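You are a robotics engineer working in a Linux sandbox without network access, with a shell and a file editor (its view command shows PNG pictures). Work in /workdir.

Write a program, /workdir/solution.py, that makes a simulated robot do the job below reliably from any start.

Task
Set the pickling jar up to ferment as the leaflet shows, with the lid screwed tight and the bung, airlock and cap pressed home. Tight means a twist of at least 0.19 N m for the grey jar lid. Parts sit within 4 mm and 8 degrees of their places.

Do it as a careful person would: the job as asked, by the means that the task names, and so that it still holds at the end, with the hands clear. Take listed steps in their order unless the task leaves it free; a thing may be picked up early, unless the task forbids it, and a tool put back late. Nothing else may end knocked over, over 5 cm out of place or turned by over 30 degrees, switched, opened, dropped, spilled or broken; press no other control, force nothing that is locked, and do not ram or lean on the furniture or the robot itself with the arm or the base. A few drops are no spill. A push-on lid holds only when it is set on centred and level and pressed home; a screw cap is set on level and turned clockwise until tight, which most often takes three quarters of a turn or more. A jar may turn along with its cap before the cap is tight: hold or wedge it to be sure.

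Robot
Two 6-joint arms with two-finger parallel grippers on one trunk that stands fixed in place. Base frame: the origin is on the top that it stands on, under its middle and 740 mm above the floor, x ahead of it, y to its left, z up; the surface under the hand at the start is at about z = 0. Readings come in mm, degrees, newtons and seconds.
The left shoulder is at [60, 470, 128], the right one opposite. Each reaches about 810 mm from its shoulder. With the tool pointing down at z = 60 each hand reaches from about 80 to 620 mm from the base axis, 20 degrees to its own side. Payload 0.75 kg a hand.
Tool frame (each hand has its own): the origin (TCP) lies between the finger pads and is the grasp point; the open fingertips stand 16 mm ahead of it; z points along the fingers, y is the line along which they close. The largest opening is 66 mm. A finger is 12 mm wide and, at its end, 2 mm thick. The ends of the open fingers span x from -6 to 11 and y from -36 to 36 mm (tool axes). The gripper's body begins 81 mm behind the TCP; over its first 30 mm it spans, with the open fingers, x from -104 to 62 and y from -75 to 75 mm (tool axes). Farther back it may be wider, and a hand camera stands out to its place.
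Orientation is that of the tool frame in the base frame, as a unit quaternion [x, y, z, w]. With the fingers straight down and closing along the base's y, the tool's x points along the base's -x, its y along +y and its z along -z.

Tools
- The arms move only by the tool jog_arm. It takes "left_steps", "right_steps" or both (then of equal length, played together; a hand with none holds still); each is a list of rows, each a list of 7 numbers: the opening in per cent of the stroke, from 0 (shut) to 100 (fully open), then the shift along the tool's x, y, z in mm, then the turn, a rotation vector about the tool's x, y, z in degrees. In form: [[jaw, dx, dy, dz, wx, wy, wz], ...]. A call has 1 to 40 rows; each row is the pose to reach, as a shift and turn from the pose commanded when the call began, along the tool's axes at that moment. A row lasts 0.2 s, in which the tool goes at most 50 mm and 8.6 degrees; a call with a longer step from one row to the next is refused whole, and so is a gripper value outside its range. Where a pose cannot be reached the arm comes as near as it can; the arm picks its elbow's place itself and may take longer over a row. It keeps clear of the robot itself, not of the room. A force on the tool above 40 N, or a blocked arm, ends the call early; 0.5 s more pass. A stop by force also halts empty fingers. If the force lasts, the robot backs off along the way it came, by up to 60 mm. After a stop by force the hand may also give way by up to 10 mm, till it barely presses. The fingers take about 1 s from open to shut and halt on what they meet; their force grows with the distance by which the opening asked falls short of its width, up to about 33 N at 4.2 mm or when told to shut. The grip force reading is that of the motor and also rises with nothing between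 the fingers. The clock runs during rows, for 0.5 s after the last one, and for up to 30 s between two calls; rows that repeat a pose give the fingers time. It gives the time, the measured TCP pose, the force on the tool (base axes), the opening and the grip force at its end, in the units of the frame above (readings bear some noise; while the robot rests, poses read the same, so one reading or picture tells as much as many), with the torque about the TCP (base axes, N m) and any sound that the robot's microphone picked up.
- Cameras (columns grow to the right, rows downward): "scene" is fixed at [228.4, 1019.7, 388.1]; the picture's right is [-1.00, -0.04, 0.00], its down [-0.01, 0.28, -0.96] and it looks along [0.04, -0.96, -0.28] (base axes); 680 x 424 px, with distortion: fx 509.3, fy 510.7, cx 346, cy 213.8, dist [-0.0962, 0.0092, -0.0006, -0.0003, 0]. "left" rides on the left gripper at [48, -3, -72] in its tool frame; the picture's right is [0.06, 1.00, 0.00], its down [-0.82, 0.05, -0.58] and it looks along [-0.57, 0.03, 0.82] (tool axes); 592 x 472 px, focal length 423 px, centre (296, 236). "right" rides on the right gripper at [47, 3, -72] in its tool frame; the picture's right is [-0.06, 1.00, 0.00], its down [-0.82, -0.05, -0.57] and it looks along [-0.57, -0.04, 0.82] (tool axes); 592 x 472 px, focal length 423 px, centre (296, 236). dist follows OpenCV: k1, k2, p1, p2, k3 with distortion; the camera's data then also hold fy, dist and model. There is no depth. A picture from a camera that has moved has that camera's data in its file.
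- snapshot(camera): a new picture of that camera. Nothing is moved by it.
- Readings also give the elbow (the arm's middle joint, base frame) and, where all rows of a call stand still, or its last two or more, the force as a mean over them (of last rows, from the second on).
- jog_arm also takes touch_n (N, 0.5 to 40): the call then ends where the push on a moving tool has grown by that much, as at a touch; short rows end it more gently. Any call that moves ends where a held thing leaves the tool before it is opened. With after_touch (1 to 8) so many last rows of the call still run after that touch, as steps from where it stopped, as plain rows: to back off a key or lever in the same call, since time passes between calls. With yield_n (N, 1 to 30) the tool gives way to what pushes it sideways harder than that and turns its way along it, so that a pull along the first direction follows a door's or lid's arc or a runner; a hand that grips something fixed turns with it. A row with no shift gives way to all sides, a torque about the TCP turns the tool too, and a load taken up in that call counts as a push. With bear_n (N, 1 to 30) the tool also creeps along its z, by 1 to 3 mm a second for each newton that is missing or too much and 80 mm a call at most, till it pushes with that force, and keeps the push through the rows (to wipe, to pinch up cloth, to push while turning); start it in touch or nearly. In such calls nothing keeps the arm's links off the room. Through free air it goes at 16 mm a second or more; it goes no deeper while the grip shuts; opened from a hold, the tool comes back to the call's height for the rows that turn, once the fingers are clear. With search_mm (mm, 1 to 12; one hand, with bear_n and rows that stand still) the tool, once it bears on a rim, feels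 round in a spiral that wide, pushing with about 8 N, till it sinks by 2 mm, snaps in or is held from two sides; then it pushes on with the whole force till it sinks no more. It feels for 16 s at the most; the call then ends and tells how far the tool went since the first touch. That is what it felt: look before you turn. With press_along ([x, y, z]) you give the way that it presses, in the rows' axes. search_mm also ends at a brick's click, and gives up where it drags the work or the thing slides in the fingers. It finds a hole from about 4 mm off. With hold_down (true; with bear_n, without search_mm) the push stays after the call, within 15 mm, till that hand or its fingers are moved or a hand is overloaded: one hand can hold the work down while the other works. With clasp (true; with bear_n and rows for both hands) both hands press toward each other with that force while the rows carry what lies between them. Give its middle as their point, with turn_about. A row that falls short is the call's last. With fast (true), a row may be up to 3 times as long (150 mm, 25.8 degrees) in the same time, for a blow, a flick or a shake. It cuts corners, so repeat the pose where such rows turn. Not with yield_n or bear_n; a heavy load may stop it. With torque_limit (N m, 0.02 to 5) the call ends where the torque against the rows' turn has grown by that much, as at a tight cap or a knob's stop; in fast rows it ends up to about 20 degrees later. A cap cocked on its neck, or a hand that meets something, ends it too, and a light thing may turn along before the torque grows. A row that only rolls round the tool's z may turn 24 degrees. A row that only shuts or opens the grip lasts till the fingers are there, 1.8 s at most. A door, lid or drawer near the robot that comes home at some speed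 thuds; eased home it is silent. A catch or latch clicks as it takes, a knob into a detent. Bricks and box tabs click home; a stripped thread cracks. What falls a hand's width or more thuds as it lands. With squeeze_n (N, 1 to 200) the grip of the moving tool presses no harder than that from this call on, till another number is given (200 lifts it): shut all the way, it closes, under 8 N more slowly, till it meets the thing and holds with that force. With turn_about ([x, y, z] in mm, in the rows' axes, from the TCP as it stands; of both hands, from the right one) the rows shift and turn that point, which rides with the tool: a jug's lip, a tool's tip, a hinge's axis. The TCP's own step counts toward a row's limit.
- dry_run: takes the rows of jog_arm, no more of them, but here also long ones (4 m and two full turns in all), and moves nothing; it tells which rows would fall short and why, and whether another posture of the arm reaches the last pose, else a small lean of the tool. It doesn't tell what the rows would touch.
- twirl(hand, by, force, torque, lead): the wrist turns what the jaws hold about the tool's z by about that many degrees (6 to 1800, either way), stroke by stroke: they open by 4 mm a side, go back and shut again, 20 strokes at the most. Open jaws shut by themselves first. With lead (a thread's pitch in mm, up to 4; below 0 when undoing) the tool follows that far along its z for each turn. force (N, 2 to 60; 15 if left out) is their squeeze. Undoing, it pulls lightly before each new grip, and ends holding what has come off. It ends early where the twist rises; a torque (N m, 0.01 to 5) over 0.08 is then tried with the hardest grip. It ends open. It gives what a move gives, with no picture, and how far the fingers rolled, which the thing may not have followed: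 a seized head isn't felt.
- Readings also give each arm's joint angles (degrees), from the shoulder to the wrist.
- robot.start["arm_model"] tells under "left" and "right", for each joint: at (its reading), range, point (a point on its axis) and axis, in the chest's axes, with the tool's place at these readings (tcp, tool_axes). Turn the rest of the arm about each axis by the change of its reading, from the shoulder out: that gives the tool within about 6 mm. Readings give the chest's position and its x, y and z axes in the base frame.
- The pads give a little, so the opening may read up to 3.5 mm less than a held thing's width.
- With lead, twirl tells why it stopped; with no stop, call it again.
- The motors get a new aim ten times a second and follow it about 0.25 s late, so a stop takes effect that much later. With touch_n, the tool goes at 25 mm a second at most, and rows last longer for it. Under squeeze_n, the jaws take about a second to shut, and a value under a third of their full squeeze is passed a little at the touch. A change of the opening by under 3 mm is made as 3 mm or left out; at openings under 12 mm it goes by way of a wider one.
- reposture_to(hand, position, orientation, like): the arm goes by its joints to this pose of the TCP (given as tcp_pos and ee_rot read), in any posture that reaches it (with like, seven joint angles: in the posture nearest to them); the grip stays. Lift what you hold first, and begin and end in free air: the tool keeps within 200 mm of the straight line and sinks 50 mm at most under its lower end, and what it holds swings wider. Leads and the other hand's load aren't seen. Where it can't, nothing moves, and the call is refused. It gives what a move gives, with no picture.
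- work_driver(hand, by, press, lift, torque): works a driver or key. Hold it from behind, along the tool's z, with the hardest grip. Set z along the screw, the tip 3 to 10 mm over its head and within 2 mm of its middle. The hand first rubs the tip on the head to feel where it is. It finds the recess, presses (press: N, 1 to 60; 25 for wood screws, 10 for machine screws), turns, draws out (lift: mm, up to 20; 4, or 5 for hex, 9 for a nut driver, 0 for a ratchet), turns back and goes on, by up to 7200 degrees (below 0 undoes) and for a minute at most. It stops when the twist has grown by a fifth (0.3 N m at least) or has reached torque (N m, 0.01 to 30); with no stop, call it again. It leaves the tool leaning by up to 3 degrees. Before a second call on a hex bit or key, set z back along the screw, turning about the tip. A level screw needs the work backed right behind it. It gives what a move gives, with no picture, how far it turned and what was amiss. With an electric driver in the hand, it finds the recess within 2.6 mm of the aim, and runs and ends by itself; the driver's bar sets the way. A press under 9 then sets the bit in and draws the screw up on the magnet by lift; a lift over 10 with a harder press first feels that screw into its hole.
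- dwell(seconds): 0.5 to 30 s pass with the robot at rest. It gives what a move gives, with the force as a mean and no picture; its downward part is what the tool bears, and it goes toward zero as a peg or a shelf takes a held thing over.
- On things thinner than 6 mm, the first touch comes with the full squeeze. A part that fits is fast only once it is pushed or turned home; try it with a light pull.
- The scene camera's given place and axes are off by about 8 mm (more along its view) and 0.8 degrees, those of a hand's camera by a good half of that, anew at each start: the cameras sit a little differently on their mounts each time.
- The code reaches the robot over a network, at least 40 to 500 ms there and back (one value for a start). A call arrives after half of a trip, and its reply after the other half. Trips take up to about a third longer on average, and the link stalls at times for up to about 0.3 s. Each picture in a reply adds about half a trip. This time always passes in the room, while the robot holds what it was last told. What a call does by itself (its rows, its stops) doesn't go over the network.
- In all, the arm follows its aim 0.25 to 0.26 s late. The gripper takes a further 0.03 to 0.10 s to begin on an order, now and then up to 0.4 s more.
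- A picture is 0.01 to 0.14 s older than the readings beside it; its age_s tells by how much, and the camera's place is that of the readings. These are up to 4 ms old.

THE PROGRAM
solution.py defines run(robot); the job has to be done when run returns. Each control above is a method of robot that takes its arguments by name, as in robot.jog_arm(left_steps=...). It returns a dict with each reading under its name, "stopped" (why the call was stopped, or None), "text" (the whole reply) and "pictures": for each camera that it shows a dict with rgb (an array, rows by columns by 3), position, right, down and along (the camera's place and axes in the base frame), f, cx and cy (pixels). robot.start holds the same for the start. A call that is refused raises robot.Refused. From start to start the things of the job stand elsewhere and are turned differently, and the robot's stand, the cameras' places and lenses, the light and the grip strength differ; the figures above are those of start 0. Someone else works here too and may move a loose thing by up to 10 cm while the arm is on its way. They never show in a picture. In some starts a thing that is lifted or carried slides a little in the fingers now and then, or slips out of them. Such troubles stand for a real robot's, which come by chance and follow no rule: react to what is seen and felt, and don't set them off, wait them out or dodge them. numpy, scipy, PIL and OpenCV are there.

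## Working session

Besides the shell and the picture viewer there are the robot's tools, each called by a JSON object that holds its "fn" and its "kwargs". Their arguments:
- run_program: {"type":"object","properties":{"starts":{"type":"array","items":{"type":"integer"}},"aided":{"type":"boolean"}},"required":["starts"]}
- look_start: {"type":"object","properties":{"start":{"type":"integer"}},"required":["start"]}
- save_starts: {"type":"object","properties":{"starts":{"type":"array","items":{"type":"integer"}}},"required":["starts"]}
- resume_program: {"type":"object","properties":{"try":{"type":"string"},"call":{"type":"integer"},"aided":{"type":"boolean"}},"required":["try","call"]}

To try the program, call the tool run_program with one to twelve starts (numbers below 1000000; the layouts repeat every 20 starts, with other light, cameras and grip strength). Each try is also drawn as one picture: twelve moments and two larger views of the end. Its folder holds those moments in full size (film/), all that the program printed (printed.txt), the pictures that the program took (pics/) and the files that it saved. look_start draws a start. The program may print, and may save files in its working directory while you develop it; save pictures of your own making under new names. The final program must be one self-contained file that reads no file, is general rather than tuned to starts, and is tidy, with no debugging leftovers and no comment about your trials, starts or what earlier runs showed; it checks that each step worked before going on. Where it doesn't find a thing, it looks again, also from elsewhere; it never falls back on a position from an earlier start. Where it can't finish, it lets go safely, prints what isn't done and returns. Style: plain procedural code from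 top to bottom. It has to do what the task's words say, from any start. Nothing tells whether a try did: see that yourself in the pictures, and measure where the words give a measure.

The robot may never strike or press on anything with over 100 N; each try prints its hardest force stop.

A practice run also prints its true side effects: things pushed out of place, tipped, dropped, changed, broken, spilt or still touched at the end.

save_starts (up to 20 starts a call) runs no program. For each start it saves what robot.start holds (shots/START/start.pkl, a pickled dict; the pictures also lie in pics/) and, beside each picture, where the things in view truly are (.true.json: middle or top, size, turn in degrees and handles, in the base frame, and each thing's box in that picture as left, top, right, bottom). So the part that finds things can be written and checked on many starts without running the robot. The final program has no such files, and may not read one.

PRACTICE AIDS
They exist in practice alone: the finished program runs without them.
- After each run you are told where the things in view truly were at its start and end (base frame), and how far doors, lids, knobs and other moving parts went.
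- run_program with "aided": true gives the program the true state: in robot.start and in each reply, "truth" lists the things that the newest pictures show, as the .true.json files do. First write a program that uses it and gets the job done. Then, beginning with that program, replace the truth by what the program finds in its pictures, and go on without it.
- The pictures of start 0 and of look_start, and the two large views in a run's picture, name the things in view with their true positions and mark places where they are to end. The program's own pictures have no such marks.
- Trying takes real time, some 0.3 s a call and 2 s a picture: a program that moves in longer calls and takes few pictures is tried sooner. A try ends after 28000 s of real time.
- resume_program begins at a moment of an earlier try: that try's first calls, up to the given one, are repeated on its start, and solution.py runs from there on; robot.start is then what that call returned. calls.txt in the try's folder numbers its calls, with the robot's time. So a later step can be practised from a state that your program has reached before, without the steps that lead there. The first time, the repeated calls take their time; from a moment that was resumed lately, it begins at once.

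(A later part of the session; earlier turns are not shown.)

```bash
cd /workdir && sed -n 1,420p solution.py
```

```text
"""Set up the pickle fermenter.

The parts go on in the leaflet's order: press plate, two weights, lid, collar,
bung, airlock, float and cap.  All of them are solids of revolution, so they
are found by fitting their outlines to the pictures of the hand cameras.  The
same sightings calibrate the arms.  Lengths are in mm, angles in degrees.
"""
import cv2
import numpy as np
from scipy.spatial.transform import Rotation

# ------------------------------------------------------------------ geometry

UP = np.array([0.0, 0.0, 1.0])


def unit(v):
    return v / np.maximum(np.linalg.norm(v, axis=-1, keepdims=True), 1e-9)


def size(v):
    return np.linalg.norm(v, axis=-1)


def ramp(x, low, high):
    return np.clip((x - low) / (high - low), 0, 1)


def rotation(vector):
    return cv2.Rodrigues(np.radians(np.asarray(vector, float)))[0]


def rotation_vector(matrix):
    return Rotation.from_matrix(matrix).as_rotvec(degrees=True)


def spin(axis, angle):
    """Rotations about one coordinate axis, for any array of angles."""
    c, s = np.cos(np.radians(angle)), np.sin(np.radians(angle))
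    i, j = (axis + 1) % 3, (axis + 2) % 3
    matrix = np.zeros(np.shape(c) + (3, 3))
    matrix[..., axis, axis] = 1
    matrix[..., i, i] = matrix[..., j, j] = c
    matrix[..., j, i], matrix[..., i, j] = s, -s
    return matrix


def heading(yaw):
    return spin(2, yaw)[..., 0]


def bearing(v):
    return np.degrees(np.arctan2(v[..., 1], v[..., 0]))


def angle_between(a, b):
    return np.degrees(np.arctan2(size(np.cross(a, b)), np.sum(a * b, -1)))


def across(axis):
    """Two unit vectors at right angles to the axis and to each other."""
    first = unit(np.cross(axis, UP if abs(axis[2]) < 0.7 else [1.0, 0.0, 0.0]))
    return np.array([first, np.cross(axis, first)])


def spokes_about(axis, count=20):
    """Unit vectors once around the axis, the last like the first."""
    phase = np.linspace(0, 2 * np.pi, count + 1)
    return np.c_[np.cos(phase), np.sin(phase)] @ across(axis)


def swing(a, b):
    """The smallest rotation that takes direction a to direction b."""
    return rotation(unit(np.cross(a, b)) * angle_between(a, b))


def least_squares(residuals, x, spread, rounds):
    """Robust Gauss-Newton fit with a zero-mean prior; returns x and its covariance.

    residuals(x) gives one row for each measurement, in units of its noise.
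    """
    x = np.array(x, float)
    prior = np.diag(np.asarray(spread, float) ** -2)
    for _ in range(rounds):
        r = residuals(x)
        weight = np.repeat(1 / (1 + np.sum(r * r, 1) / 6), r.shape[1])
        slopes = np.array([(residuals(x + d) - r).ravel() / 1e-3 for d in 1e-3 * np.eye(len(x))])
        covariance = np.linalg.inv((slopes * weight) @ slopes.T + prior)
        x -= covariance @ (slopes @ (weight * r.ravel()) + prior @ x)
    return x, covariance


# ---------------------------------------------------------------------- arms

HANDS = ("left", "right")
OTHER = {"left": "right", "right": "left"}
SIDE = {"left": 1, "right": -1}
SHOULDER = {h: np.array([60.0, 470.0 * SIDE[h], 128.0]) for h in HANDS}
JOINT_AXIS = (2, 1, 1, 2, 1, 2)
LINK = np.array([[0, 0, 0], [59.55, 0, 300], [0, 0, 200], [0, 0, 100], [0, 0, 104.8], [0, 0, 95]])
UPPER_ARM, FOREARM, HAND_LENGTH = float(size(LINK[1])), 300.0, 199.8
ELBOW_BEND = np.degrees(np.arctan2(LINK[1, 0], LINK[1, 2]))
CAMERA_PLACE = {h: np.array([47.4, -2.9 * SIDE[h], -72.0]) for h in HANDS}
CAMERA_TURN = {"left": rotation([-28.08, -26.45, 83.64]), "right": rotation([-26.87, -28.52, 90.21])}
FOCAL, CENTRE, WIDTH, HEIGHT = 423.1, np.array([295.5, 235.5]), 592, 472

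# An arm's errors: six joint offsets, the sag of shoulder, elbow and wrist, a shift
# of the whole arm, and the camera's shift and turn on its mount.
ERROR_SPREAD = np.array([1, 1, 1.5, 2.5, 2.5, 2.5, 0.7, 0.7, 0.7, 6, 6, 3, 1, 1, 1, 0.4, 0.4, 0.4])

errors = {}     # hand -> the errors as estimated so far
mount = {}      # hand -> the camera's place in the tool frame, as its fingers show it


def chain(hand, q):
    """The joints' places followed by the TCP, and the frame after each joint."""
    points, frames, frame = [SHOULDER[hand] + 0 * q[..., :3]], [], np.eye(3)
    for j in range(6):
        frame = frame @ spin(JOINT_AXIS[j], q[..., j])
        frames.append(frame)
        points.append(points[-1] + frame @ LINK[j])
    return points, frames


def nominal_pose(hand, q):
    points, frames = chain(hand, q)
    return points[-1], frames[-1]


def nominal_joints(hand, place, frame, longest=UPPER_ARM + FOREARM - 1e-6):
    """Inverse kinematics, elbow up; the wrist stays within longest of the shoulder."""
    wrist = place - HAND_LENGTH * frame[..., 2] - SHOULDER[hand]
    span = np.clip(size(wrist), 50, longest)
    elbow = np.arccos((span ** 2 - UPPER_ARM ** 2 - FOREARM ** 2) / (2 * UPPER_ARM * FOREARM))
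    lean = np.arctan2(size(wrist[..., :2]), wrist[..., 2])
    lean = lean - np.arccos((span ** 2 + UPPER_ARM ** 2 - FOREARM ** 2) / (2 * span * UPPER_ARM))
    q1, q2, q3 = bearing(wrist), np.degrees(lean) - ELBOW_BEND, np.degrees(elbow) + ELBOW_BEND
    m = np.swapaxes(spin(2, q1) @ spin(1, q2 + q3), -1, -2) @ frame
    q5 = np.degrees(np.arccos(np.clip(m[..., 2, 2], -1, 1)))
    q6 = np.degrees(np.arctan2(m[..., 2, 1], -m[..., 2, 0]))
    return np.stack([q1, q2, q3, bearing(m[..., 2]), q5, q6], -1)


def true_joints(q, error):
    """The angles at which the joints truly stand when they read q."""
    upper, fore = np.sin(np.radians(q[..., 1] + ELBOW_BEND)), np.sin(np.radians(q[..., 1] + q[..., 2]))
    tool = np.sin(np.radians(q[..., 1] + q[..., 2] + q[..., 4]))
    true = q + error[:6]
    true[..., 1] += error[6] * (upper + 0.6 * fore + 0.15 * tool)
    true[..., 2] += error[7] * (fore + 0.25 * tool)
    true[..., 4] += error[8] * tool
    return true


def tool_pose(hand, q, error=None):
    error = errors[hand] if error is None else error
    place, frame = nominal_pose(hand, true_joints(q, error))
    return place + error[9:12], frame


def camera_pose(hand, q, error=None):
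    error = errors[hand] if error is None else error
    place, frame = tool_pose(hand, q, error)
    return place + frame @ (mount[hand] + error[12:15]), frame @ (rotation(error[15:]) @ CAMERA_TURN[hand])


def joints_for(hand, place, frame):
    """The joint readings at which the tool truly has this pose."""
    true = nominal_joints(hand, place - errors[hand][9:12], frame)
    q = 2 * true - true_joints(true, errors[hand])
    return q + true - true_joints(q, errors[hand])


def tool_frame(yaw, tilt):
    """Fingers down, leaning by tilt toward yaw; the camera looks toward yaw."""
    return spin(2, yaw) @ spin(1, 180.0 - np.asarray(tilt))


# -------------------------------------------------------------------- shapes

# Each kind: its colour, its closed (radius, height) profile, the corners that show
# as rings and the pairs of corners that show as straight walls.
SHAPES = {
    "jar": ("olive", [(0, 86), (57, 86), (57, 19), (59.7, 19), (59.7, 0), (0, 0)], [4], [(3, 4)]),
    "plate": ("pale", [(0, 36), (4.4, 36), (6.4, 33), (6.4, 3.8), (37.6, 3.8), (37.6, 0), (0, 0)],
              [2, 3, 4], [(2, 3)]),
    "weight": ("pale", [(9, 15), (22.9, 15), (23.8, 13.8), (23.8, 0), (7.2, 0), (7.2, 13)], [2, 3, 5], [(2, 3)]),
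    "lid": ("grey", [(11, 50), (21.2, 50), (21.9, 49.1), (21.9, 19.8), (47.7, 19.4), (47.7, 0), (44, 0), (44, 16),
                     (10.3, 16), (10.3, 48.8)], [2, 3, 4, 5, 9], [(2, 3), (4, 5)]),
    "collar": ("green", [(24.5, 16), (28, 16), (28.7, 14.8), (28.7, 0), (23, 0), (23, 14.3)], [2, 3, 4, 5], [(2, 3)]),
    "bung": ("orange", [(6.5, 24), (14.2, 24), (14.85, 23.1), (14.85, 12.4), (9.6, 12.4), (9.4, 4), (8.3, 0), (5, 0),
                        (5, 22.4)], [2, 3, 6, 7, 8], [(2, 3), (4, 5)]),
    "airlock": ("clear", [(0, 74), (18, 74), (18, 18), (4.6, 18), (4.6, 2), (3, 0), (0, 0)], [1, 2, 4],
                [(1, 2), (3, 4)]),
    "float": ("blue", [(0, 34), (10, 34), (10.9, 33), (10.9, 0), (0, 0)], [2, 3], [(2, 3)]),
    "cap": ("red", [(0, 16.3), (20, 16.3), (21.8, 14.4), (21.8, 0), (18.3, 0), (18.3, 13), (0, 13)], [2, 3], [(2, 3)]),
    "block": ("tan", [(0, 30), (34, 30), (34, 0), (0, 0)], [], []),
}
TALL = {kind: max(z for _, z in shape[1]) for kind, shape in SHAPES.items()}
RADIUS = {kind: max(r for r, _ in shape[1]) for kind, shape in SHAPES.items()}
PROFILE = {kind: np.array(shape[1], float) - [0, TALL[kind] / 2] for kind, shape in SHAPES.items()}

# The edges of a finger as its camera sees them: outer root, two corners of the tip, inner root.
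FINGER_EDGE = np.array([[20.6, 22.0, -40.0], [7.6, 0.5, 16.4], [-1.8, 0.0, 15.0], [-25.3, 6.3, -50.0]])


def section(kind):
    """The profile as a picture of the inside, five cells to the mm."""
    cells = np.zeros((700, 350), np.uint8)
    cv2.fillPoly(cells, [np.round((PROFILE[kind] + [0, 70]) * 5).astype(np.int32)], 1)
    return cv2.erode(cells, np.ones((3, 3), np.uint8), borderType=cv2.BORDER_REPLICATE) > 0


SECTION = {kind: section(kind) for kind in SHAPES}
RAY_STEPS = np.r_[1.0, np.arange(2, 40, 1.5), np.arange(40, 240, 4)]


def new_thing(kind, at, axis=UP, level=None):
    """A thing by its middle and axis.  level is how well its height is known."""
    return {"kind": kind, "at": np.array(at, float), "axis": np.array(axis, float), "level": (at[2], level or 0.3)}


def hidden(points, eye, things):
    """Which of the points lie behind any of the things, seen from the eye."""
    rays = points[:, None] + unit(eye - points)[:, None] * RAY_STEPS[:, None]
    covered = np.zeros(len(points), bool)
    for thing in things:
        near = size(np.cross(thing["at"] - eye, unit(points - eye))) < RADIUS[thing["kind"]] + TALL[thing["kind"]] / 2
        offsets = rays[near] - thing["at"]
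        z = offsets @ thing["axis"]
        r = np.sqrt(np.maximum(np.sum(offsets ** 2, -1) - z * z, 0))
        rows, columns = np.clip((z + 70) * 5, 0, 699).astype(int), np.minimum(r * 5, 349).astype(int)
        covered[near] |= SECTION[thing["kind"]][rows, columns].any(1)
    return covered


def outline(thing, eye):
    """Points on the thing's rings and walls, from its middle, with their tangents."""
    kind, axis = thing["kind"], thing["axis"]
    profile, view = PROFILE[kind], eye - thing["at"]
    toward = view - (view @ axis) * axis
    first, second = unit(toward), np.cross(axis, unit(toward))
    scale = FOCAL / size(view)
    points, tangents = [], []
    for r, z in profile[SHAPES[kind][2]]:
        count = int(np.clip(1.5 * r * scale, 16, 90))
        phase = (np.arange(count)[:, None] + 0.5) * 2 * np.pi / count
        spokes = np.cos(phase) * first + np.sin(phase) * second
        points.append(r * spokes + z * axis)
        tangents.append(np.cross(axis, spokes))
    for i, j in SHAPES[kind][3]:
        lean = profile[i, 0] / size(toward)
        count = int(np.clip(abs(profile[i, 1] - profile[j, 1]) * scale * size(toward) / size(view) / 4, 2, 24))
        heights = np.linspace(profile[i, 1], profile[j, 1], 2 * count + 1)[1::2, None]
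        for side in (1, -1) if lean < 0.95 else ():
            spoke = lean * first + side * np.sqrt(1 - lean * lean) * second
            points.append(profile[i, 0] * spoke + heights * axis)
            tangents.append(np.tile(side * axis, (count, 1)))
    return np.concatenate(points), np.concatenate(tangents)


# ------------------------------------------------------------------ pictures

def project(camera, points):
    local = (points - camera[0]) @ camera[1]
    return CENTRE + FOCAL * local[..., :2] / np.maximum(local[..., 2:], 1.0)


def ray(camera, pixel):
    return unit(camera[1] @ np.r_[(pixel - CENTRE) / FOCAL, 1.0])


def sample(image, pixels, outside=0):
    """The image's values at pixels of shape (rows, columns, 2)."""
    grid = np.clip(pixels, -9, 999).astype(np.float32)
    return cv2.remap(image, grid[..., 0], grid[..., 1], cv2.INTER_LINEAR, borderValue=outside)


def finger_pixels(hand, opening, place):
    """The corners of both fingers in the picture of a camera at this place on the tool."""
    corners = np.array([(FINGER_EDGE + [0, opening / 2, 0]) * [1, side, 1] for side in (-1, 1)])
    return project((place, CAMERA_TURN[hand]), corners)


def clear_of_fingers(hand, opening):
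    mask = np.zeros((HEIGHT, WIDTH), np.uint8)
    for side, corners in zip((-1, 1), finger_pixels(hand, opening, mount[hand])):
        edge = CENTRE[0] + side * 900
        polygon = np.vstack([corners, [edge, 900], [edge, corners[0, 1] - 15], corners[0] - [0, 15]])
        cv2.fillPoly(mask, [np.round(polygon).astype(np.int32)], 1)
    mask[[0, -1]] = mask[:, [0, -1]] = 1
    return (cv2.dilate(mask, np.ones((9, 9), np.uint8)) == 0).astype(np.float32)


def colour_maps(image, clear):
    """How much each pixel looks like each colour, judged against the table's wood."""
    logs = np.log(image + 4)
    a, b, light = logs[..., 0] - logs[..., 1], logs[..., 1] - logs[..., 2], logs.mean(2)
    wood = (a > 0.22) & (a < 0.6) & (abs(b - a - 0.07) < 0.15) & (light > 3.6) & (clear > 0)
    base = [np.median(c[wood]) for c in (a, b, light)] if wood.sum() > 8000 else (0.38, 0.45, 4.55)
    a, b, light = a - base[0], b - base[1], light - base[2]
    warm, green = a + b, b - a
    neutral = ramp(-warm, 0.25, 0.45) * ramp(warm, -1.3, -1.0) * ramp(-abs(green), -0.28, -0.18)
    maps = {
        "wood": ramp(-abs(warm + 0.25 * light), -0.35, -0.25) * ramp(-abs(green), -0.14, -0.09),
        "red": ramp(-green, 0.3, 0.55),
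        "orange": ramp(warm + 0.4 * light, 0.18, 0.36) * ramp(-abs(green), -0.4, -0.25),
        "green": ramp(green, 0.4, 0.65) * ramp(-a, 0.25, 0.45),
        "blue": ramp(-warm, 0.95, 1.25) * ramp(-b, 0.4, 0.6),
        "olive": ramp(green, 0.08, 0.18) * ramp(-a, 0.08, 0.2),
        "tan": ramp(green, 0.06, 0.12) * ramp(-green, -0.4, -0.3) * ramp(warm, -0.5, -0.35) * ramp(light, -0.5, -0.2),
        "grey": neutral * ramp(-light, -0.5, -0.25),
        "pale": neutral * ramp(light, -0.3, 0.1),
        "clear": neutral * ramp(light, -0.6, -0.2) * ramp(-warm, 0.4, 0.6),
        "neutral": neutral,
        "glare": ramp(image.max(2), 238, 248),
    }
    return {name: (values * clear).astype(np.float32) for name, values in maps.items()}


def new_picture(hand, q, opening, rgb):
    image = cv2.GaussianBlur(rgb.astype(np.float32), (0, 0), 0.7)
    clear = clear_of_fingers(hand, opening)
    redness = cv2.GaussianBlur(150 * np.log((image[..., 0] + 8) / (image[..., 1] + 8)), (0, 0), 0.7)
    return {"hand": hand, "q": q, "image": image, "redness": redness, "clear": clear,
            "colours": colour_maps(image, clear)}


def edge_image(picture, kind):
    """The glass jar has no firm edge but where its green foot meets the wood."""
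    return picture["redness" if kind == "jar" else "image"]


def contrast(before, after):
    """How unlike two samples are; samples of one channel count only where they rise."""
    if before.ndim == 2:
        return np.maximum(after - before, 0) / 10
    return size(after - before) / np.sqrt((after + before).mean(-1) / 2 + 8)


def camera_of(picture):
    return camera_pose(picture["hand"], picture["q"])


def find_edges(image, pixels, normals, reach):
    """The strongest edge near each pixel along its normal: offset and strength (0 to 1)."""
    steps = np.arange(-reach - 1, reach + 1.01, 0.5)
    line = pixels[:, None] + normals[:, None] * steps[:, None]
    tangents = (normals[:, ::-1] * [-1, 1])[:, None]
    values = sum(sample(image, line + k * tangents) for k in (-1, 0, 1)) / 3
    slope = size(values[:, 2:] - values[:, :-2]) if image.ndim == 3 else values[:, 2:] - values[:, :-2]
    peaks = (slope[:, 1:-1] >= slope[:, :-2]) & (slope[:, 1:-1] > slope[:, 2:])
    score = slope[:, 1:-1] * peaks * np.exp(-0.75 * (steps[2:-2] / reach) ** 2)
    rows, best = np.arange(len(pixels)), score.argmax(1) + 1
    before, peak, after = (slope[rows, best + k] for k in (-1, 0, 1))
    offset = steps[best + 1] + np.clip(0.25 * (before - after) / np.minimum(before - 2 * peak + after, -1e-6), -1, 1)
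    return offset, ramp(contrast(values[:, :-2], values[:, 2:])[rows, best], 0.2, 1) * (score.max(1) > 0)


def measure_mount(hand, images, opening):
    """Find the camera's place on the tool from the dark fingers in its pictures."""
    image = np.sort([rgb.max(2) for rgb in images], 0)[-2].astype(np.float32)
    image = cv2.GaussianBlur(np.minimum(130 * image / np.median(image[:100]), 130), (0, 0), 1.0)
    parts = np.array([[0, t] for t in np.linspace(0.72, 0.97, 12)] + [[1, t] for t in np.linspace(0.2, 0.8, 8)]
                     + [[2, t] for t in np.linspace(0.03, 0.6, 16)])
    edge, along = parts[:, 0].astype(int), parts[:, 1:]

    def edge_pixels(shift):
        corners = finger_pixels(hand, opening, CAMERA_PLACE[hand] + shift)
        tangents = unit(corners[:, edge + 1] - corners[:, edge])
        outward = tangents[..., ::-1] * [1, -1] * np.array([1, -1])[:, None, None]
        return (corners[:, edge] * (1 - along) + corners[:, edge + 1] * along).reshape(-1, 2), outward.reshape(-1, 2)

    def step_up(shift):
        pixels, outward = edge_pixels(shift)
        return np.diff(sample(image, pixels[:, None] + outward[:, None] * [[-6], [6]], 60)).sum()

    grid = np.stack(np.meshgrid(*[np.arange(-12, 12.1, 1.5)] * 3), -1).reshape(-1, 3)
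    shift = max(grid, key=step_up)
    for reach in (8, 4, 2):
        pixels, outward = edge_pixels(shift)
        offset, strength = find_edges(image, pixels, outward, reach)
        target, weight = pixels + outward * offset[:, None], strength * 4 / reach
        shift, _ = least_squares(
            lambda x: (np.sum((edge_pixels(x)[0] - target) * outward, 1) * weight)[:, None], shift, [5, 5, 5], 3)
    mount[hand] = CAMERA_PLACE[hand] + shift


def silhouette(thing, camera):
    profile, spokes = PROFILE[thing["kind"]], spokes_about(thing["axis"])
    rings = thing["at"] + profile[:, :1, None] * spokes + profile[:, 1:, None] * thing["axis"]
    rings = np.round(np.clip(project(camera, rings), -3000, 3000)).astype(np.int32)
    following = np.roll(rings, -1, 0)
    mask = np.zeros((HEIGHT, WIDTH), np.uint8)
    for face in np.stack([rings[:, :-1], rings[:, 1:], following[:, 1:], following[:, :-1]], 2).reshape(-1, 4, 2):
        cv2.fillConvexPoly(mask, face, 1)
    return mask


def match_colour(picture, thing, reach, clear=None):
    """Slide the thing's silhouette over its colour: the best score and the pixel of its middle."""
    camera = camera_of(picture)
    clear = picture["clear"] if clear is None else clear
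    inside = silhouette(thing, camera)
    middle = project(camera, thing["at"])
    if inside.sum() < 60:
        return 0.0, middle
    grown = cv2.dilate(inside, np.ones((13, 13), np.uint8))
    band = grown - cv2.dilate(inside, np.ones((3, 3), np.uint8))
    x, y, w, h = cv2.boundingRect(grown)
    colour = picture["colours"][SHAPES[thing["kind"]][0]] * clear
    possible = np.maximum(colour, 0.5 * picture["colours"]["glare"] * clear)    # glare washes any colour out

    def total(image, mask):
        window = np.pad(image, reach)[y:y + h + 2 * reach, x:x + w + 2 * reach]
        return cv2.matchTemplate(window, mask[y:y + h, x:x + w].astype(np.float32), cv2.TM_CCORR)

    score = (total(possible, inside) / np.maximum(total(clear, inside), 0.4 * inside.sum())
             - total(colour, band) / np.maximum(total(clear, band), 0.3 * band.sum() + 1))
    _, best, _, place = cv2.minMaxLoc(score)
```

```bash
cd /workdir && cat src/d_clearance.py src/e_motion.py
```

```text
# ----------------------------------------------------------------- clearance

# What a kind takes up, as tubes: inner radius, outer radius, bottom, top.
BULK = {kind: [(-99, RADIUS[kind], 0, TALL[kind])] for kind in SHAPES}
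BULK.update(jar=[(-99, 60, 0, 88), (40, 57, 88, 102), (40, 44, 102, 126)], block=[(-99, 39, 0, 32)],
            plate=[(-99, 38, 0, 4), (-99, 6.5, 0, 36)], lid=[(-99, 48, 0, 20), (-99, 22, 0, 50)],
            airlock=[(16.5, 18, 18, 74), (-99, 5, 0, 62)])

# The hand as balls (x, y, z, radius), with a margin; fingers are given by one of them, shut.
FINGER_BALLS = np.array([(x * side, y, z, r) for side in (-1, 1) for x, y, z, r in [
    (4, 1, 15, 1), (6, 3, 6, 3), (8, 5, -6, 5), (11, 8, -20, 7), (15, 11, -38, 11), (15, 13, -60, 15)]], float)
BODY_BALLS = np.array([(0, y, -92, 26) for y in (-62, -30, 0, 30, 62)] + [
    (50, 0, -77, 20), (28, 0, -86, 16), (-80, 0, -120, 44), (-40, 0, -125, 30), (0, 0, -130, 40), (0, 0, -170, 40),
    (0, 0, -205, 42)], float)
POLE = np.linspace([-10, 0, 80], [-200, 0, 560], 14)
JOINT_LOW, JOINT_HIGH = np.array([-170, -95, 14, -165, 12, -170]), np.array([170, 66, 170, 165, 122, 170])
LONGEST_SPAN = 598

held = {}       # hand -> the thing that it holds, in its tool frame


def in_world(hand, q, part):
    place, frame = tool_pose(hand, q)
    return dict(part, at=place + frame @ part["at"], axis=frame @ part["axis"])


def in_tool(hand, q, thing):
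    place, frame = tool_pose(hand, q)
    return dict(thing, at=(thing["at"] - place) @ frame, axis=thing["axis"] @ frame)


def part_balls(part):
    """Balls that cover a held part."""
    r, half = RADIUS[part["kind"]], TALL[part["kind"]] / 2
    ring = (r - 5) * spokes_about(part["axis"], 10)
    return np.array([[*(part["at"] + spoke + z * part["axis"]), 7] for z in (5 - half, half - 5) for spoke in ring])


def arm_balls(hand, q, opening, part=None):
    """Centres and radii of the balls that stand for hand, load and arm at the joint angles q."""
    fingers = [(FINGER_BALLS + [0, opening / 2, 0, 0]) * [1, side, 1, 1] for side in (-1, 1)]
    local = np.vstack(fingers + [BODY_BALLS] + ([part_balls(part)] if part else []))
    points, frames = chain(hand, true_joints(q, errors[hand]))
    centres = points[-1][..., None, :] + local[:, :3] @ np.swapaxes(frames[-1], -1, -2)
    links = [points[i] + (points[j] - points[i]) * t for i, j, first in ((1, 2, 0.58), (2, 4, 0.3))
             for t in np.arange(first, 1.01, 0.14)]
    centres = np.concatenate([centres, np.stack(links, -2)], -2) + errors[hand][9:12]
    return centres, np.r_[local[:, 3], [38] * len(links)]


def tube_gap(points, base, axis, tubes):
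    offsets = points - base
    z = offsets @ axis
    r = np.sqrt(np.maximum(np.sum(offsets ** 2, -1) - z * z, 0))
    gaps = []
    for inner, outer, bottom, top in tubes:
        side, end = np.maximum(inner - r, r - outer), np.maximum(bottom - z, z - top)
        gaps.append(np.hypot(np.maximum(side, 0), np.maximum(end, 0)) + np.minimum(np.maximum(side, end), 0))
    return np.min(gaps, 0)


def thing_gap(points, thing):
    return tube_gap(points, thing["at"] - thing["axis"] * TALL[thing["kind"]] / 2, thing["axis"], BULK[thing["kind"]])


def room_gap(points, skip=()):
    """How far the points are from the furniture, the robot's feet and the things."""
    gaps = [leaflet_gap(points), 735 - points[..., 0], tube_gap(points, np.zeros(3), UP, [(-99, 55, 0, 110)]),
            size(points[..., None, :] - POLE).min(-1) - 28]
    gaps += [tube_gap(points, SHOULDER[h] * [1, 1, 0], UP, [(-99, 108, 0, 22), (-99, 100, 0, 150)]) for h in HANDS]
    gaps += [thing_gap(points, thing) for name, thing in things.items() if name not in skip]
    return np.min(gaps, 0)


def clearance(hand, q, opening, part=None, skip=(), other=None):
    """The least gap between the arm and its surroundings; other is the other arm's joint angles."""
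    centres, radii = arm_balls(hand, q, opening, part)
    gap = np.minimum(room_gap(centres, skip), centres[..., 2] + 20 * (radii < 6)) - radii
    if other is not None:
        theirs, their_radii = arm_balls(OTHER[hand], other, 66)
        theirs, their_radii = theirs[their_radii > 6], their_radii[their_radii > 6]
        gap = np.minimum(gap, (size(centres[..., None, :] - theirs) - their_radii).min(-1) - radii - 15)
    return gap.min(-1)


def strain(hand, q):
    """How awkward a posture is: 0 when easy, infinite when out of range."""
    span = size(chain(hand, q)[0][4] - SHOULDER[hand])
    cost = 2 * ramp(span, 560, LONGEST_SPAN) ** 2 + (q[..., 3] / 60) ** 2 + 2 * ramp(-q[..., 4], -40, -12)
    cost = cost + ramp(q[..., 4], 110, 122) + ramp(abs(q[..., 5]), 140, 170)
    return np.where((span < LONGEST_SPAN) & np.all((q > JOINT_LOW) & (q < JOINT_HIGH), -1), cost, np.inf)


# -------------------------------------------------------------------- motion

# The joints are soft: each hangs below its aim by the arm's weight, stops short of it by
# its friction, and gives way to a load by its stiffness (N m per degree).
FRICTION = np.array([0.18, 0.35, 0.45, 0.18, 0.25, 0.22])
STIFFNESS = np.radians([43, 265, 227, 200, 200, 200])
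FULL_OPENING = 66.0

link = {}       # the robot and its latest reply
sounds = []     # what the microphone has picked up
aim = {}        # hand -> the joint angles that it was last told
jaw = {}        # hand -> the opening that it was last told, in mm
drag = {}       # hand -> each joint's lag beyond the usual, going down and going up


class Trouble(Exception):
    """A step did not go as it should."""


def call(control, **arguments):
    try:
        reply = getattr(link["robot"], control)(**arguments)
    except link["robot"].Refused as refusal:
        raise Trouble(f"the robot refused ({refusal})") from None
    sounds.append(str(reply.get("heard", "")))
    return reply


def heard(sound):
    return any(sound in noise for noise in sounds)


def joints(hand):
    """The arm's joint readings, refined by the finer reading of the TCP's place."""
    reply, mirror = link["reply"], -SIDE[hand]
    q = np.array(reply[hand + "_joint angles"])[[0, 1, 3, 4, 5, 6]] * [mirror, 1, 1, mirror, 1, mirror]
    fine = nominal_joints(hand, np.array(reply[hand + "_tcp_pos"]), nominal_pose(hand, q)[1])
    return fine if abs(fine - q).max() < 0.5 else q


def opening(hand):
    return link["reply"][hand + "_opening"]


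def load(hand):
    """How hard the hand pushes down; friction alone makes up to about 4 N of it."""
    return link["reply"][hand + "_contact_force"][2]


def sag(q):
    upper, fore = np.sin(np.radians(q[1] + ELBOW_BEND)), np.sin(np.radians(q[1] + q[2]))
    return np.array([0, 1.1 * upper + 0.8 * fore, 0.4 * fore, 0, 0, 0])


def friction(q):
    return FRICTION + [0, 0.5 * abs(sag(q)[1]), 0, 0, 0, 0]


def lags(hand, q):
    """How far the aims have to lead the joints, their sag apart, to move them down and up."""
    return np.outer([-1, 1], friction(q)) + drag[hand]


def pull(hand):
    """How far the aims lead the joints now, their sag apart."""
    q = joints(hand)
    return np.clip(aim[hand] + sag(q) - q, -2 * friction(q), 2 * friction(q))


def take_aim(hand):
    """Give the arm a known aim that keeps it where it stands, since rows count from the last aim."""
    q, mirror = joints(hand) - sag(joints(hand)), -SIDE[hand]
    place, frame = nominal_pose(hand, q)
    like = np.insert(q * [mirror, 1, 1, mirror, 1, mirror], 2, 0)
    aim[hand] = q
    try:
        link["reply"] = call("reposture_to", hand=hand, position=place.tolist(), like=like.tolist(),
                             orientation=Rotation.from_matrix(frame).as_quat().tolist())
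    except Trouble:
        pass


def strides(hand, path):
    """How far the tool shifts and turns from each posture of a path to the next."""
    places, frames = nominal_pose(hand, path)
    return size(np.diff(places, axis=0)), size(rotation_vector(np.swapaxes(frames[:-1], 1, 2) @ frames[1:]))


def resample(path, marks, places):
    return np.array([np.interp(marks, places, column) for column in np.transpose(path)]).T


def send(aims, **options):
    """Play rows of joint aims, for one hand or both; tells why the robot stopped, if it did."""
    count, done = max(len(path) for path in aims.values()), 0
    aims = {hand: np.vstack([aim[hand], *path, *[path[-1]] * (count - len(path))]) for hand, path in aims.items()}
    pieces = np.max([np.divide(strides(hand, path), [[45], [8]]) for hand, path in aims.items()], (0, 1)) // 1 + 1
    marks = np.cumsum(np.repeat(1 / pieces, pieces.astype(int)))
    aims = {hand: resample(path, marks, np.arange(count + 1)) for hand, path in aims.items()}
    while done < len(marks):
        rows, length = {}, 40
        for hand, path in aims.items():
            origin, axes = nominal_pose(hand, aim[hand])
            places, frames = nominal_pose(hand, path[done:done + 40])
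            turns = rotation_vector(axes.T @ frames)
            rows[hand] = np.c_[np.full(len(turns), 100 * jaw[hand] / FULL_OPENING), (places - origin) @ axes, turns]
            length = min(length, np.argmax(np.r_[size(turns) > 160, True]))
        link["reply"] = call("jog_arm", **{hand + "_steps": rows[hand][:length].tolist() for hand in rows}, **options)
        short = any("out of reach" in key for key in link["reply"])
        stopped, done = link["reply"]["stopped"] or short and "the pose is out of reach", done + length
        for hand, path in aims.items():
            aim[hand] = path[done - 1]
            if stopped:
                take_aim(hand)
        if stopped:
            return stopped


def paced(hand, corners, pace):
    """Rows along a joint-space polyline, easing in and out; pace 1 is the travelling speed."""
    fine = np.vstack([corners[0]] + [np.linspace(a, b, 21)[1:] for a, b in zip(corners, corners[1:])])
    shifts, turns = strides(hand, fine)
    effort = np.max([shifts / 32, turns / 6.8, abs(np.diff(fine, axis=0)).max(1) / 8], 0)
    effort = np.r_[0, np.cumsum(effort / pace + 1e-9)]
    count = int(np.ceil(effort[-1] + 1.5)) if effort[-1] > 0.5 else 1
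    steps = np.minimum(np.minimum(np.arange(1, count + 1), np.arange(count, 0, -1)), 2)
    return resample(fine, np.cumsum(steps) / steps.sum() * effort[-1], effort)


def leading(hand, path):
    """Aims that lead each joint along the path by its lag."""
    start = last = joints(hand)
    lead, aims = pull(hand), []
    for q in path:
        down, up = lags(hand, q)
        wanted = np.where(q > last, up, down)
        wanted = np.where((lead / wanted > 1) & (abs(q - start) < 1), lead, wanted)
        moving = abs(q - last) > 0.03
        lead, last = np.where(moving, wanted, np.clip(lead, 1.5 * down, 1.5 * up)), np.where(moving, q, last)
        aims.append(q - sag(q) + lead)
    return np.array(aims)


def follow(paths, pace=1.0):
    """Move one hand or both through free air along joint-space corners."""
    before = {hand: joints(hand) for hand in paths}
    rows = {hand: paced(hand, [before[hand], *corners], pace) for hand, corners in paths.items()}
    stopped = send({hand: leading(hand, path) for hand, path in rows.items()})
    if stopped:
        raise Trouble(f"the move was stopped ({stopped})")
    for hand, path in rows.items():
        q = joints(hand)
        last = q - np.vstack([before[hand], path])[-min(3, len(path) + 1)]
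        for way, moved in enumerate((last < -0.15, last > 0.15)):
            drag[hand][way, moved] += 0.3 * (pull(hand) - lags(hand, q)[way])[moved]
        drag[hand] = np.clip(drag[hand], -0.9 * FRICTION, 0.9 * FRICTION)


def jacobian(hand, q, point):
    """How a point in the tool frame shifts (mm) and how the tool turns for a degree of each joint."""
    points, frames = chain(hand, true_joints(q, errors[hand]))
    tip = points[-1] + frames[-1] @ point
    axes = np.array([frames[j][:, JOINT_AXIS[j]] for j in range(6)])
    return np.vstack([np.radians(np.cross(axes, tip - np.array(points[:6]))).T, axes.T])


def trim(hand, goal, point, tolerance, tries=4):
    """Nudge the joints, the freer ones first, till the point is at its goal.

    tolerance is what may remain across (mm), in height (mm) and in angle.
    """
    scale = np.repeat(tolerance, [2, 1, 3])[:, None] * np.array([[1], [1], [1], [1], [1], [3]])
    for _ in range(tries):
        q = joints(hand)
        slopes = jacobian(hand, q, point) / scale
        miss = slopes @ (goal - q)
        if max(size(miss[:2]), abs(miss[2]), size(miss[3:])) < 1:
            return
        free = np.ones(6, bool)
        for _ in range(2):
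            used = slopes * free
            step = np.linalg.solve(used.T @ used + np.diag(2.5 * friction(q)), used.T @ miss)
            free &= abs(step) > 0.1 * friction(q) + 0.02
        follow({hand: [q + step * free]})


def line(hand, start, goal):
    """Joint-space corners that keep the tool on a straight line."""
    (a, first), (b, second) = tool_pose(hand, start), tool_pose(hand, goal)
    turn = rotation_vector(second @ first.T)
    shares = np.linspace(0, 1, int(size(b - a) / 15) + 2)[1:-1]
    return [joints_for(hand, a + (b - a) * t, rotation(turn * t) @ first) for t in shares] + [goal]


def raised(hand, q, height, inward=0, aside=0):
    """The posture q with the hand lifted to a height, drawn toward the shoulder and swung aside."""
    place, frame = nominal_pose(hand, q)
    place = place + unit((SHOULDER[hand] - place) * [1, 1, 0]) * inward + UP * max(height - place[2], 0)
    lifted = nominal_joints(hand, place, frame, LONGEST_SPAN - 8) + [aside, 0, 0, 0, 0, 0]
    return np.clip(lifted + 360 * np.round((q - lifted) / 360), JOINT_LOW, JOINT_HIGH)


def route(hand, goal):
    """Corners of a short way to the goal that keeps clear of everything."""
    start, other = joints(hand), joints(OTHER[hand])

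    def gaps(q):
        return clearance(hand, q, max(opening(hand), jaw[hand]), held.get(hand), other=other)

    ends = gaps(np.array([start, goal]))
    low = min(nominal_pose(hand, q)[0][2] for q in (start, goal))
    best, best_way = -np.inf, None
    for aside in (0, 12, -12):
        ways = [[goal]]
        for first, second in ((0, 0), (0, 70), (70, 0), (70, 70), (150, 150)):
            ways += [[raised(hand, start, height, first, aside), raised(hand, goal, height, second, aside), goal]
                     for height in low + np.arange(0, 281, 40)]
        for way in sorted(ways, key=lambda way: len(paced(hand, [start, *way], 1.0))):
            path = paced(hand, [start, *way], 0.5)
            places, gap = nominal_pose(hand, path)[0], gaps(path)
            wanted = np.min(ends[:, None] - 3 + 0.3 * size(places - places[[0, -1], None]), 0)
            spare = np.min(gap - np.minimum(wanted, 28))
            if spare > 0:
                return way
            if spare > best and gap.min() > min(*ends, 5) - 8:
                best, best_way = spare, way
    if best_way is None:
        raise Trouble("there is no clear way")
    return best_way


def travel(hand, goal):
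    if abs(goal - joints(hand)).max() > 1.5:
        follow({hand: route(hand, goal)})


def slide(hand, goal, pace=0.5):
    follow({hand: line(hand, joints(hand), goal)}, pace)


def lift(hand, rise):
    q = joints(hand)
    slide(hand, raised(hand, q, nominal_pose(hand, q)[0][2] + rise))


def set_jaw(hand, width, **options):
    jaw[hand] = float(np.clip(width, 0, FULL_OPENING))
    send({hand: [aim[hand]] * 2}, **options)


def relax(hand):
    """Take all strain out of the arm."""
    easy = joints(hand) - sag(joints(hand))
    send({hand: [(aim[hand] + easy) / 2, easy]})


def lower(hand, posture, heights):
    """Go down through the heights until the hand bears on something; tells whether it does.

    posture gives the joint angles for a height.
    """
    for height in heights:
        path = paced(hand, [joints(hand), *line(hand, joints(hand), posture(height))], 0.13)
        stopped = send({hand: leading(hand, path)}, touch_n=30)
        note('    lower', height, 'miss', tool_pose(hand, joints(hand))[0] - tool_pose(hand, posture(height))[0], 'F', load(hand), stopped)  #DEV
        if stopped or load(hand) > 7:
            return True
    return False


def bear(hand, path, point, force):
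    """Follow a path of postures while a point of the tool pushes down with this force."""
    motion, (down, up) = path[-1] - path[0], lags(hand, path[-1])
    lead = np.where(motion > 0.15, up, np.where(motion < -0.15, down, 0)) - sag(path[-1])
    torques = [jacobian(hand, q, point)[:3].T @ (-force * UP) for q in path[1:]]
    return send({hand: path[1:] + lead + np.degrees(torques) / 1000 / STIFFNESS})
```

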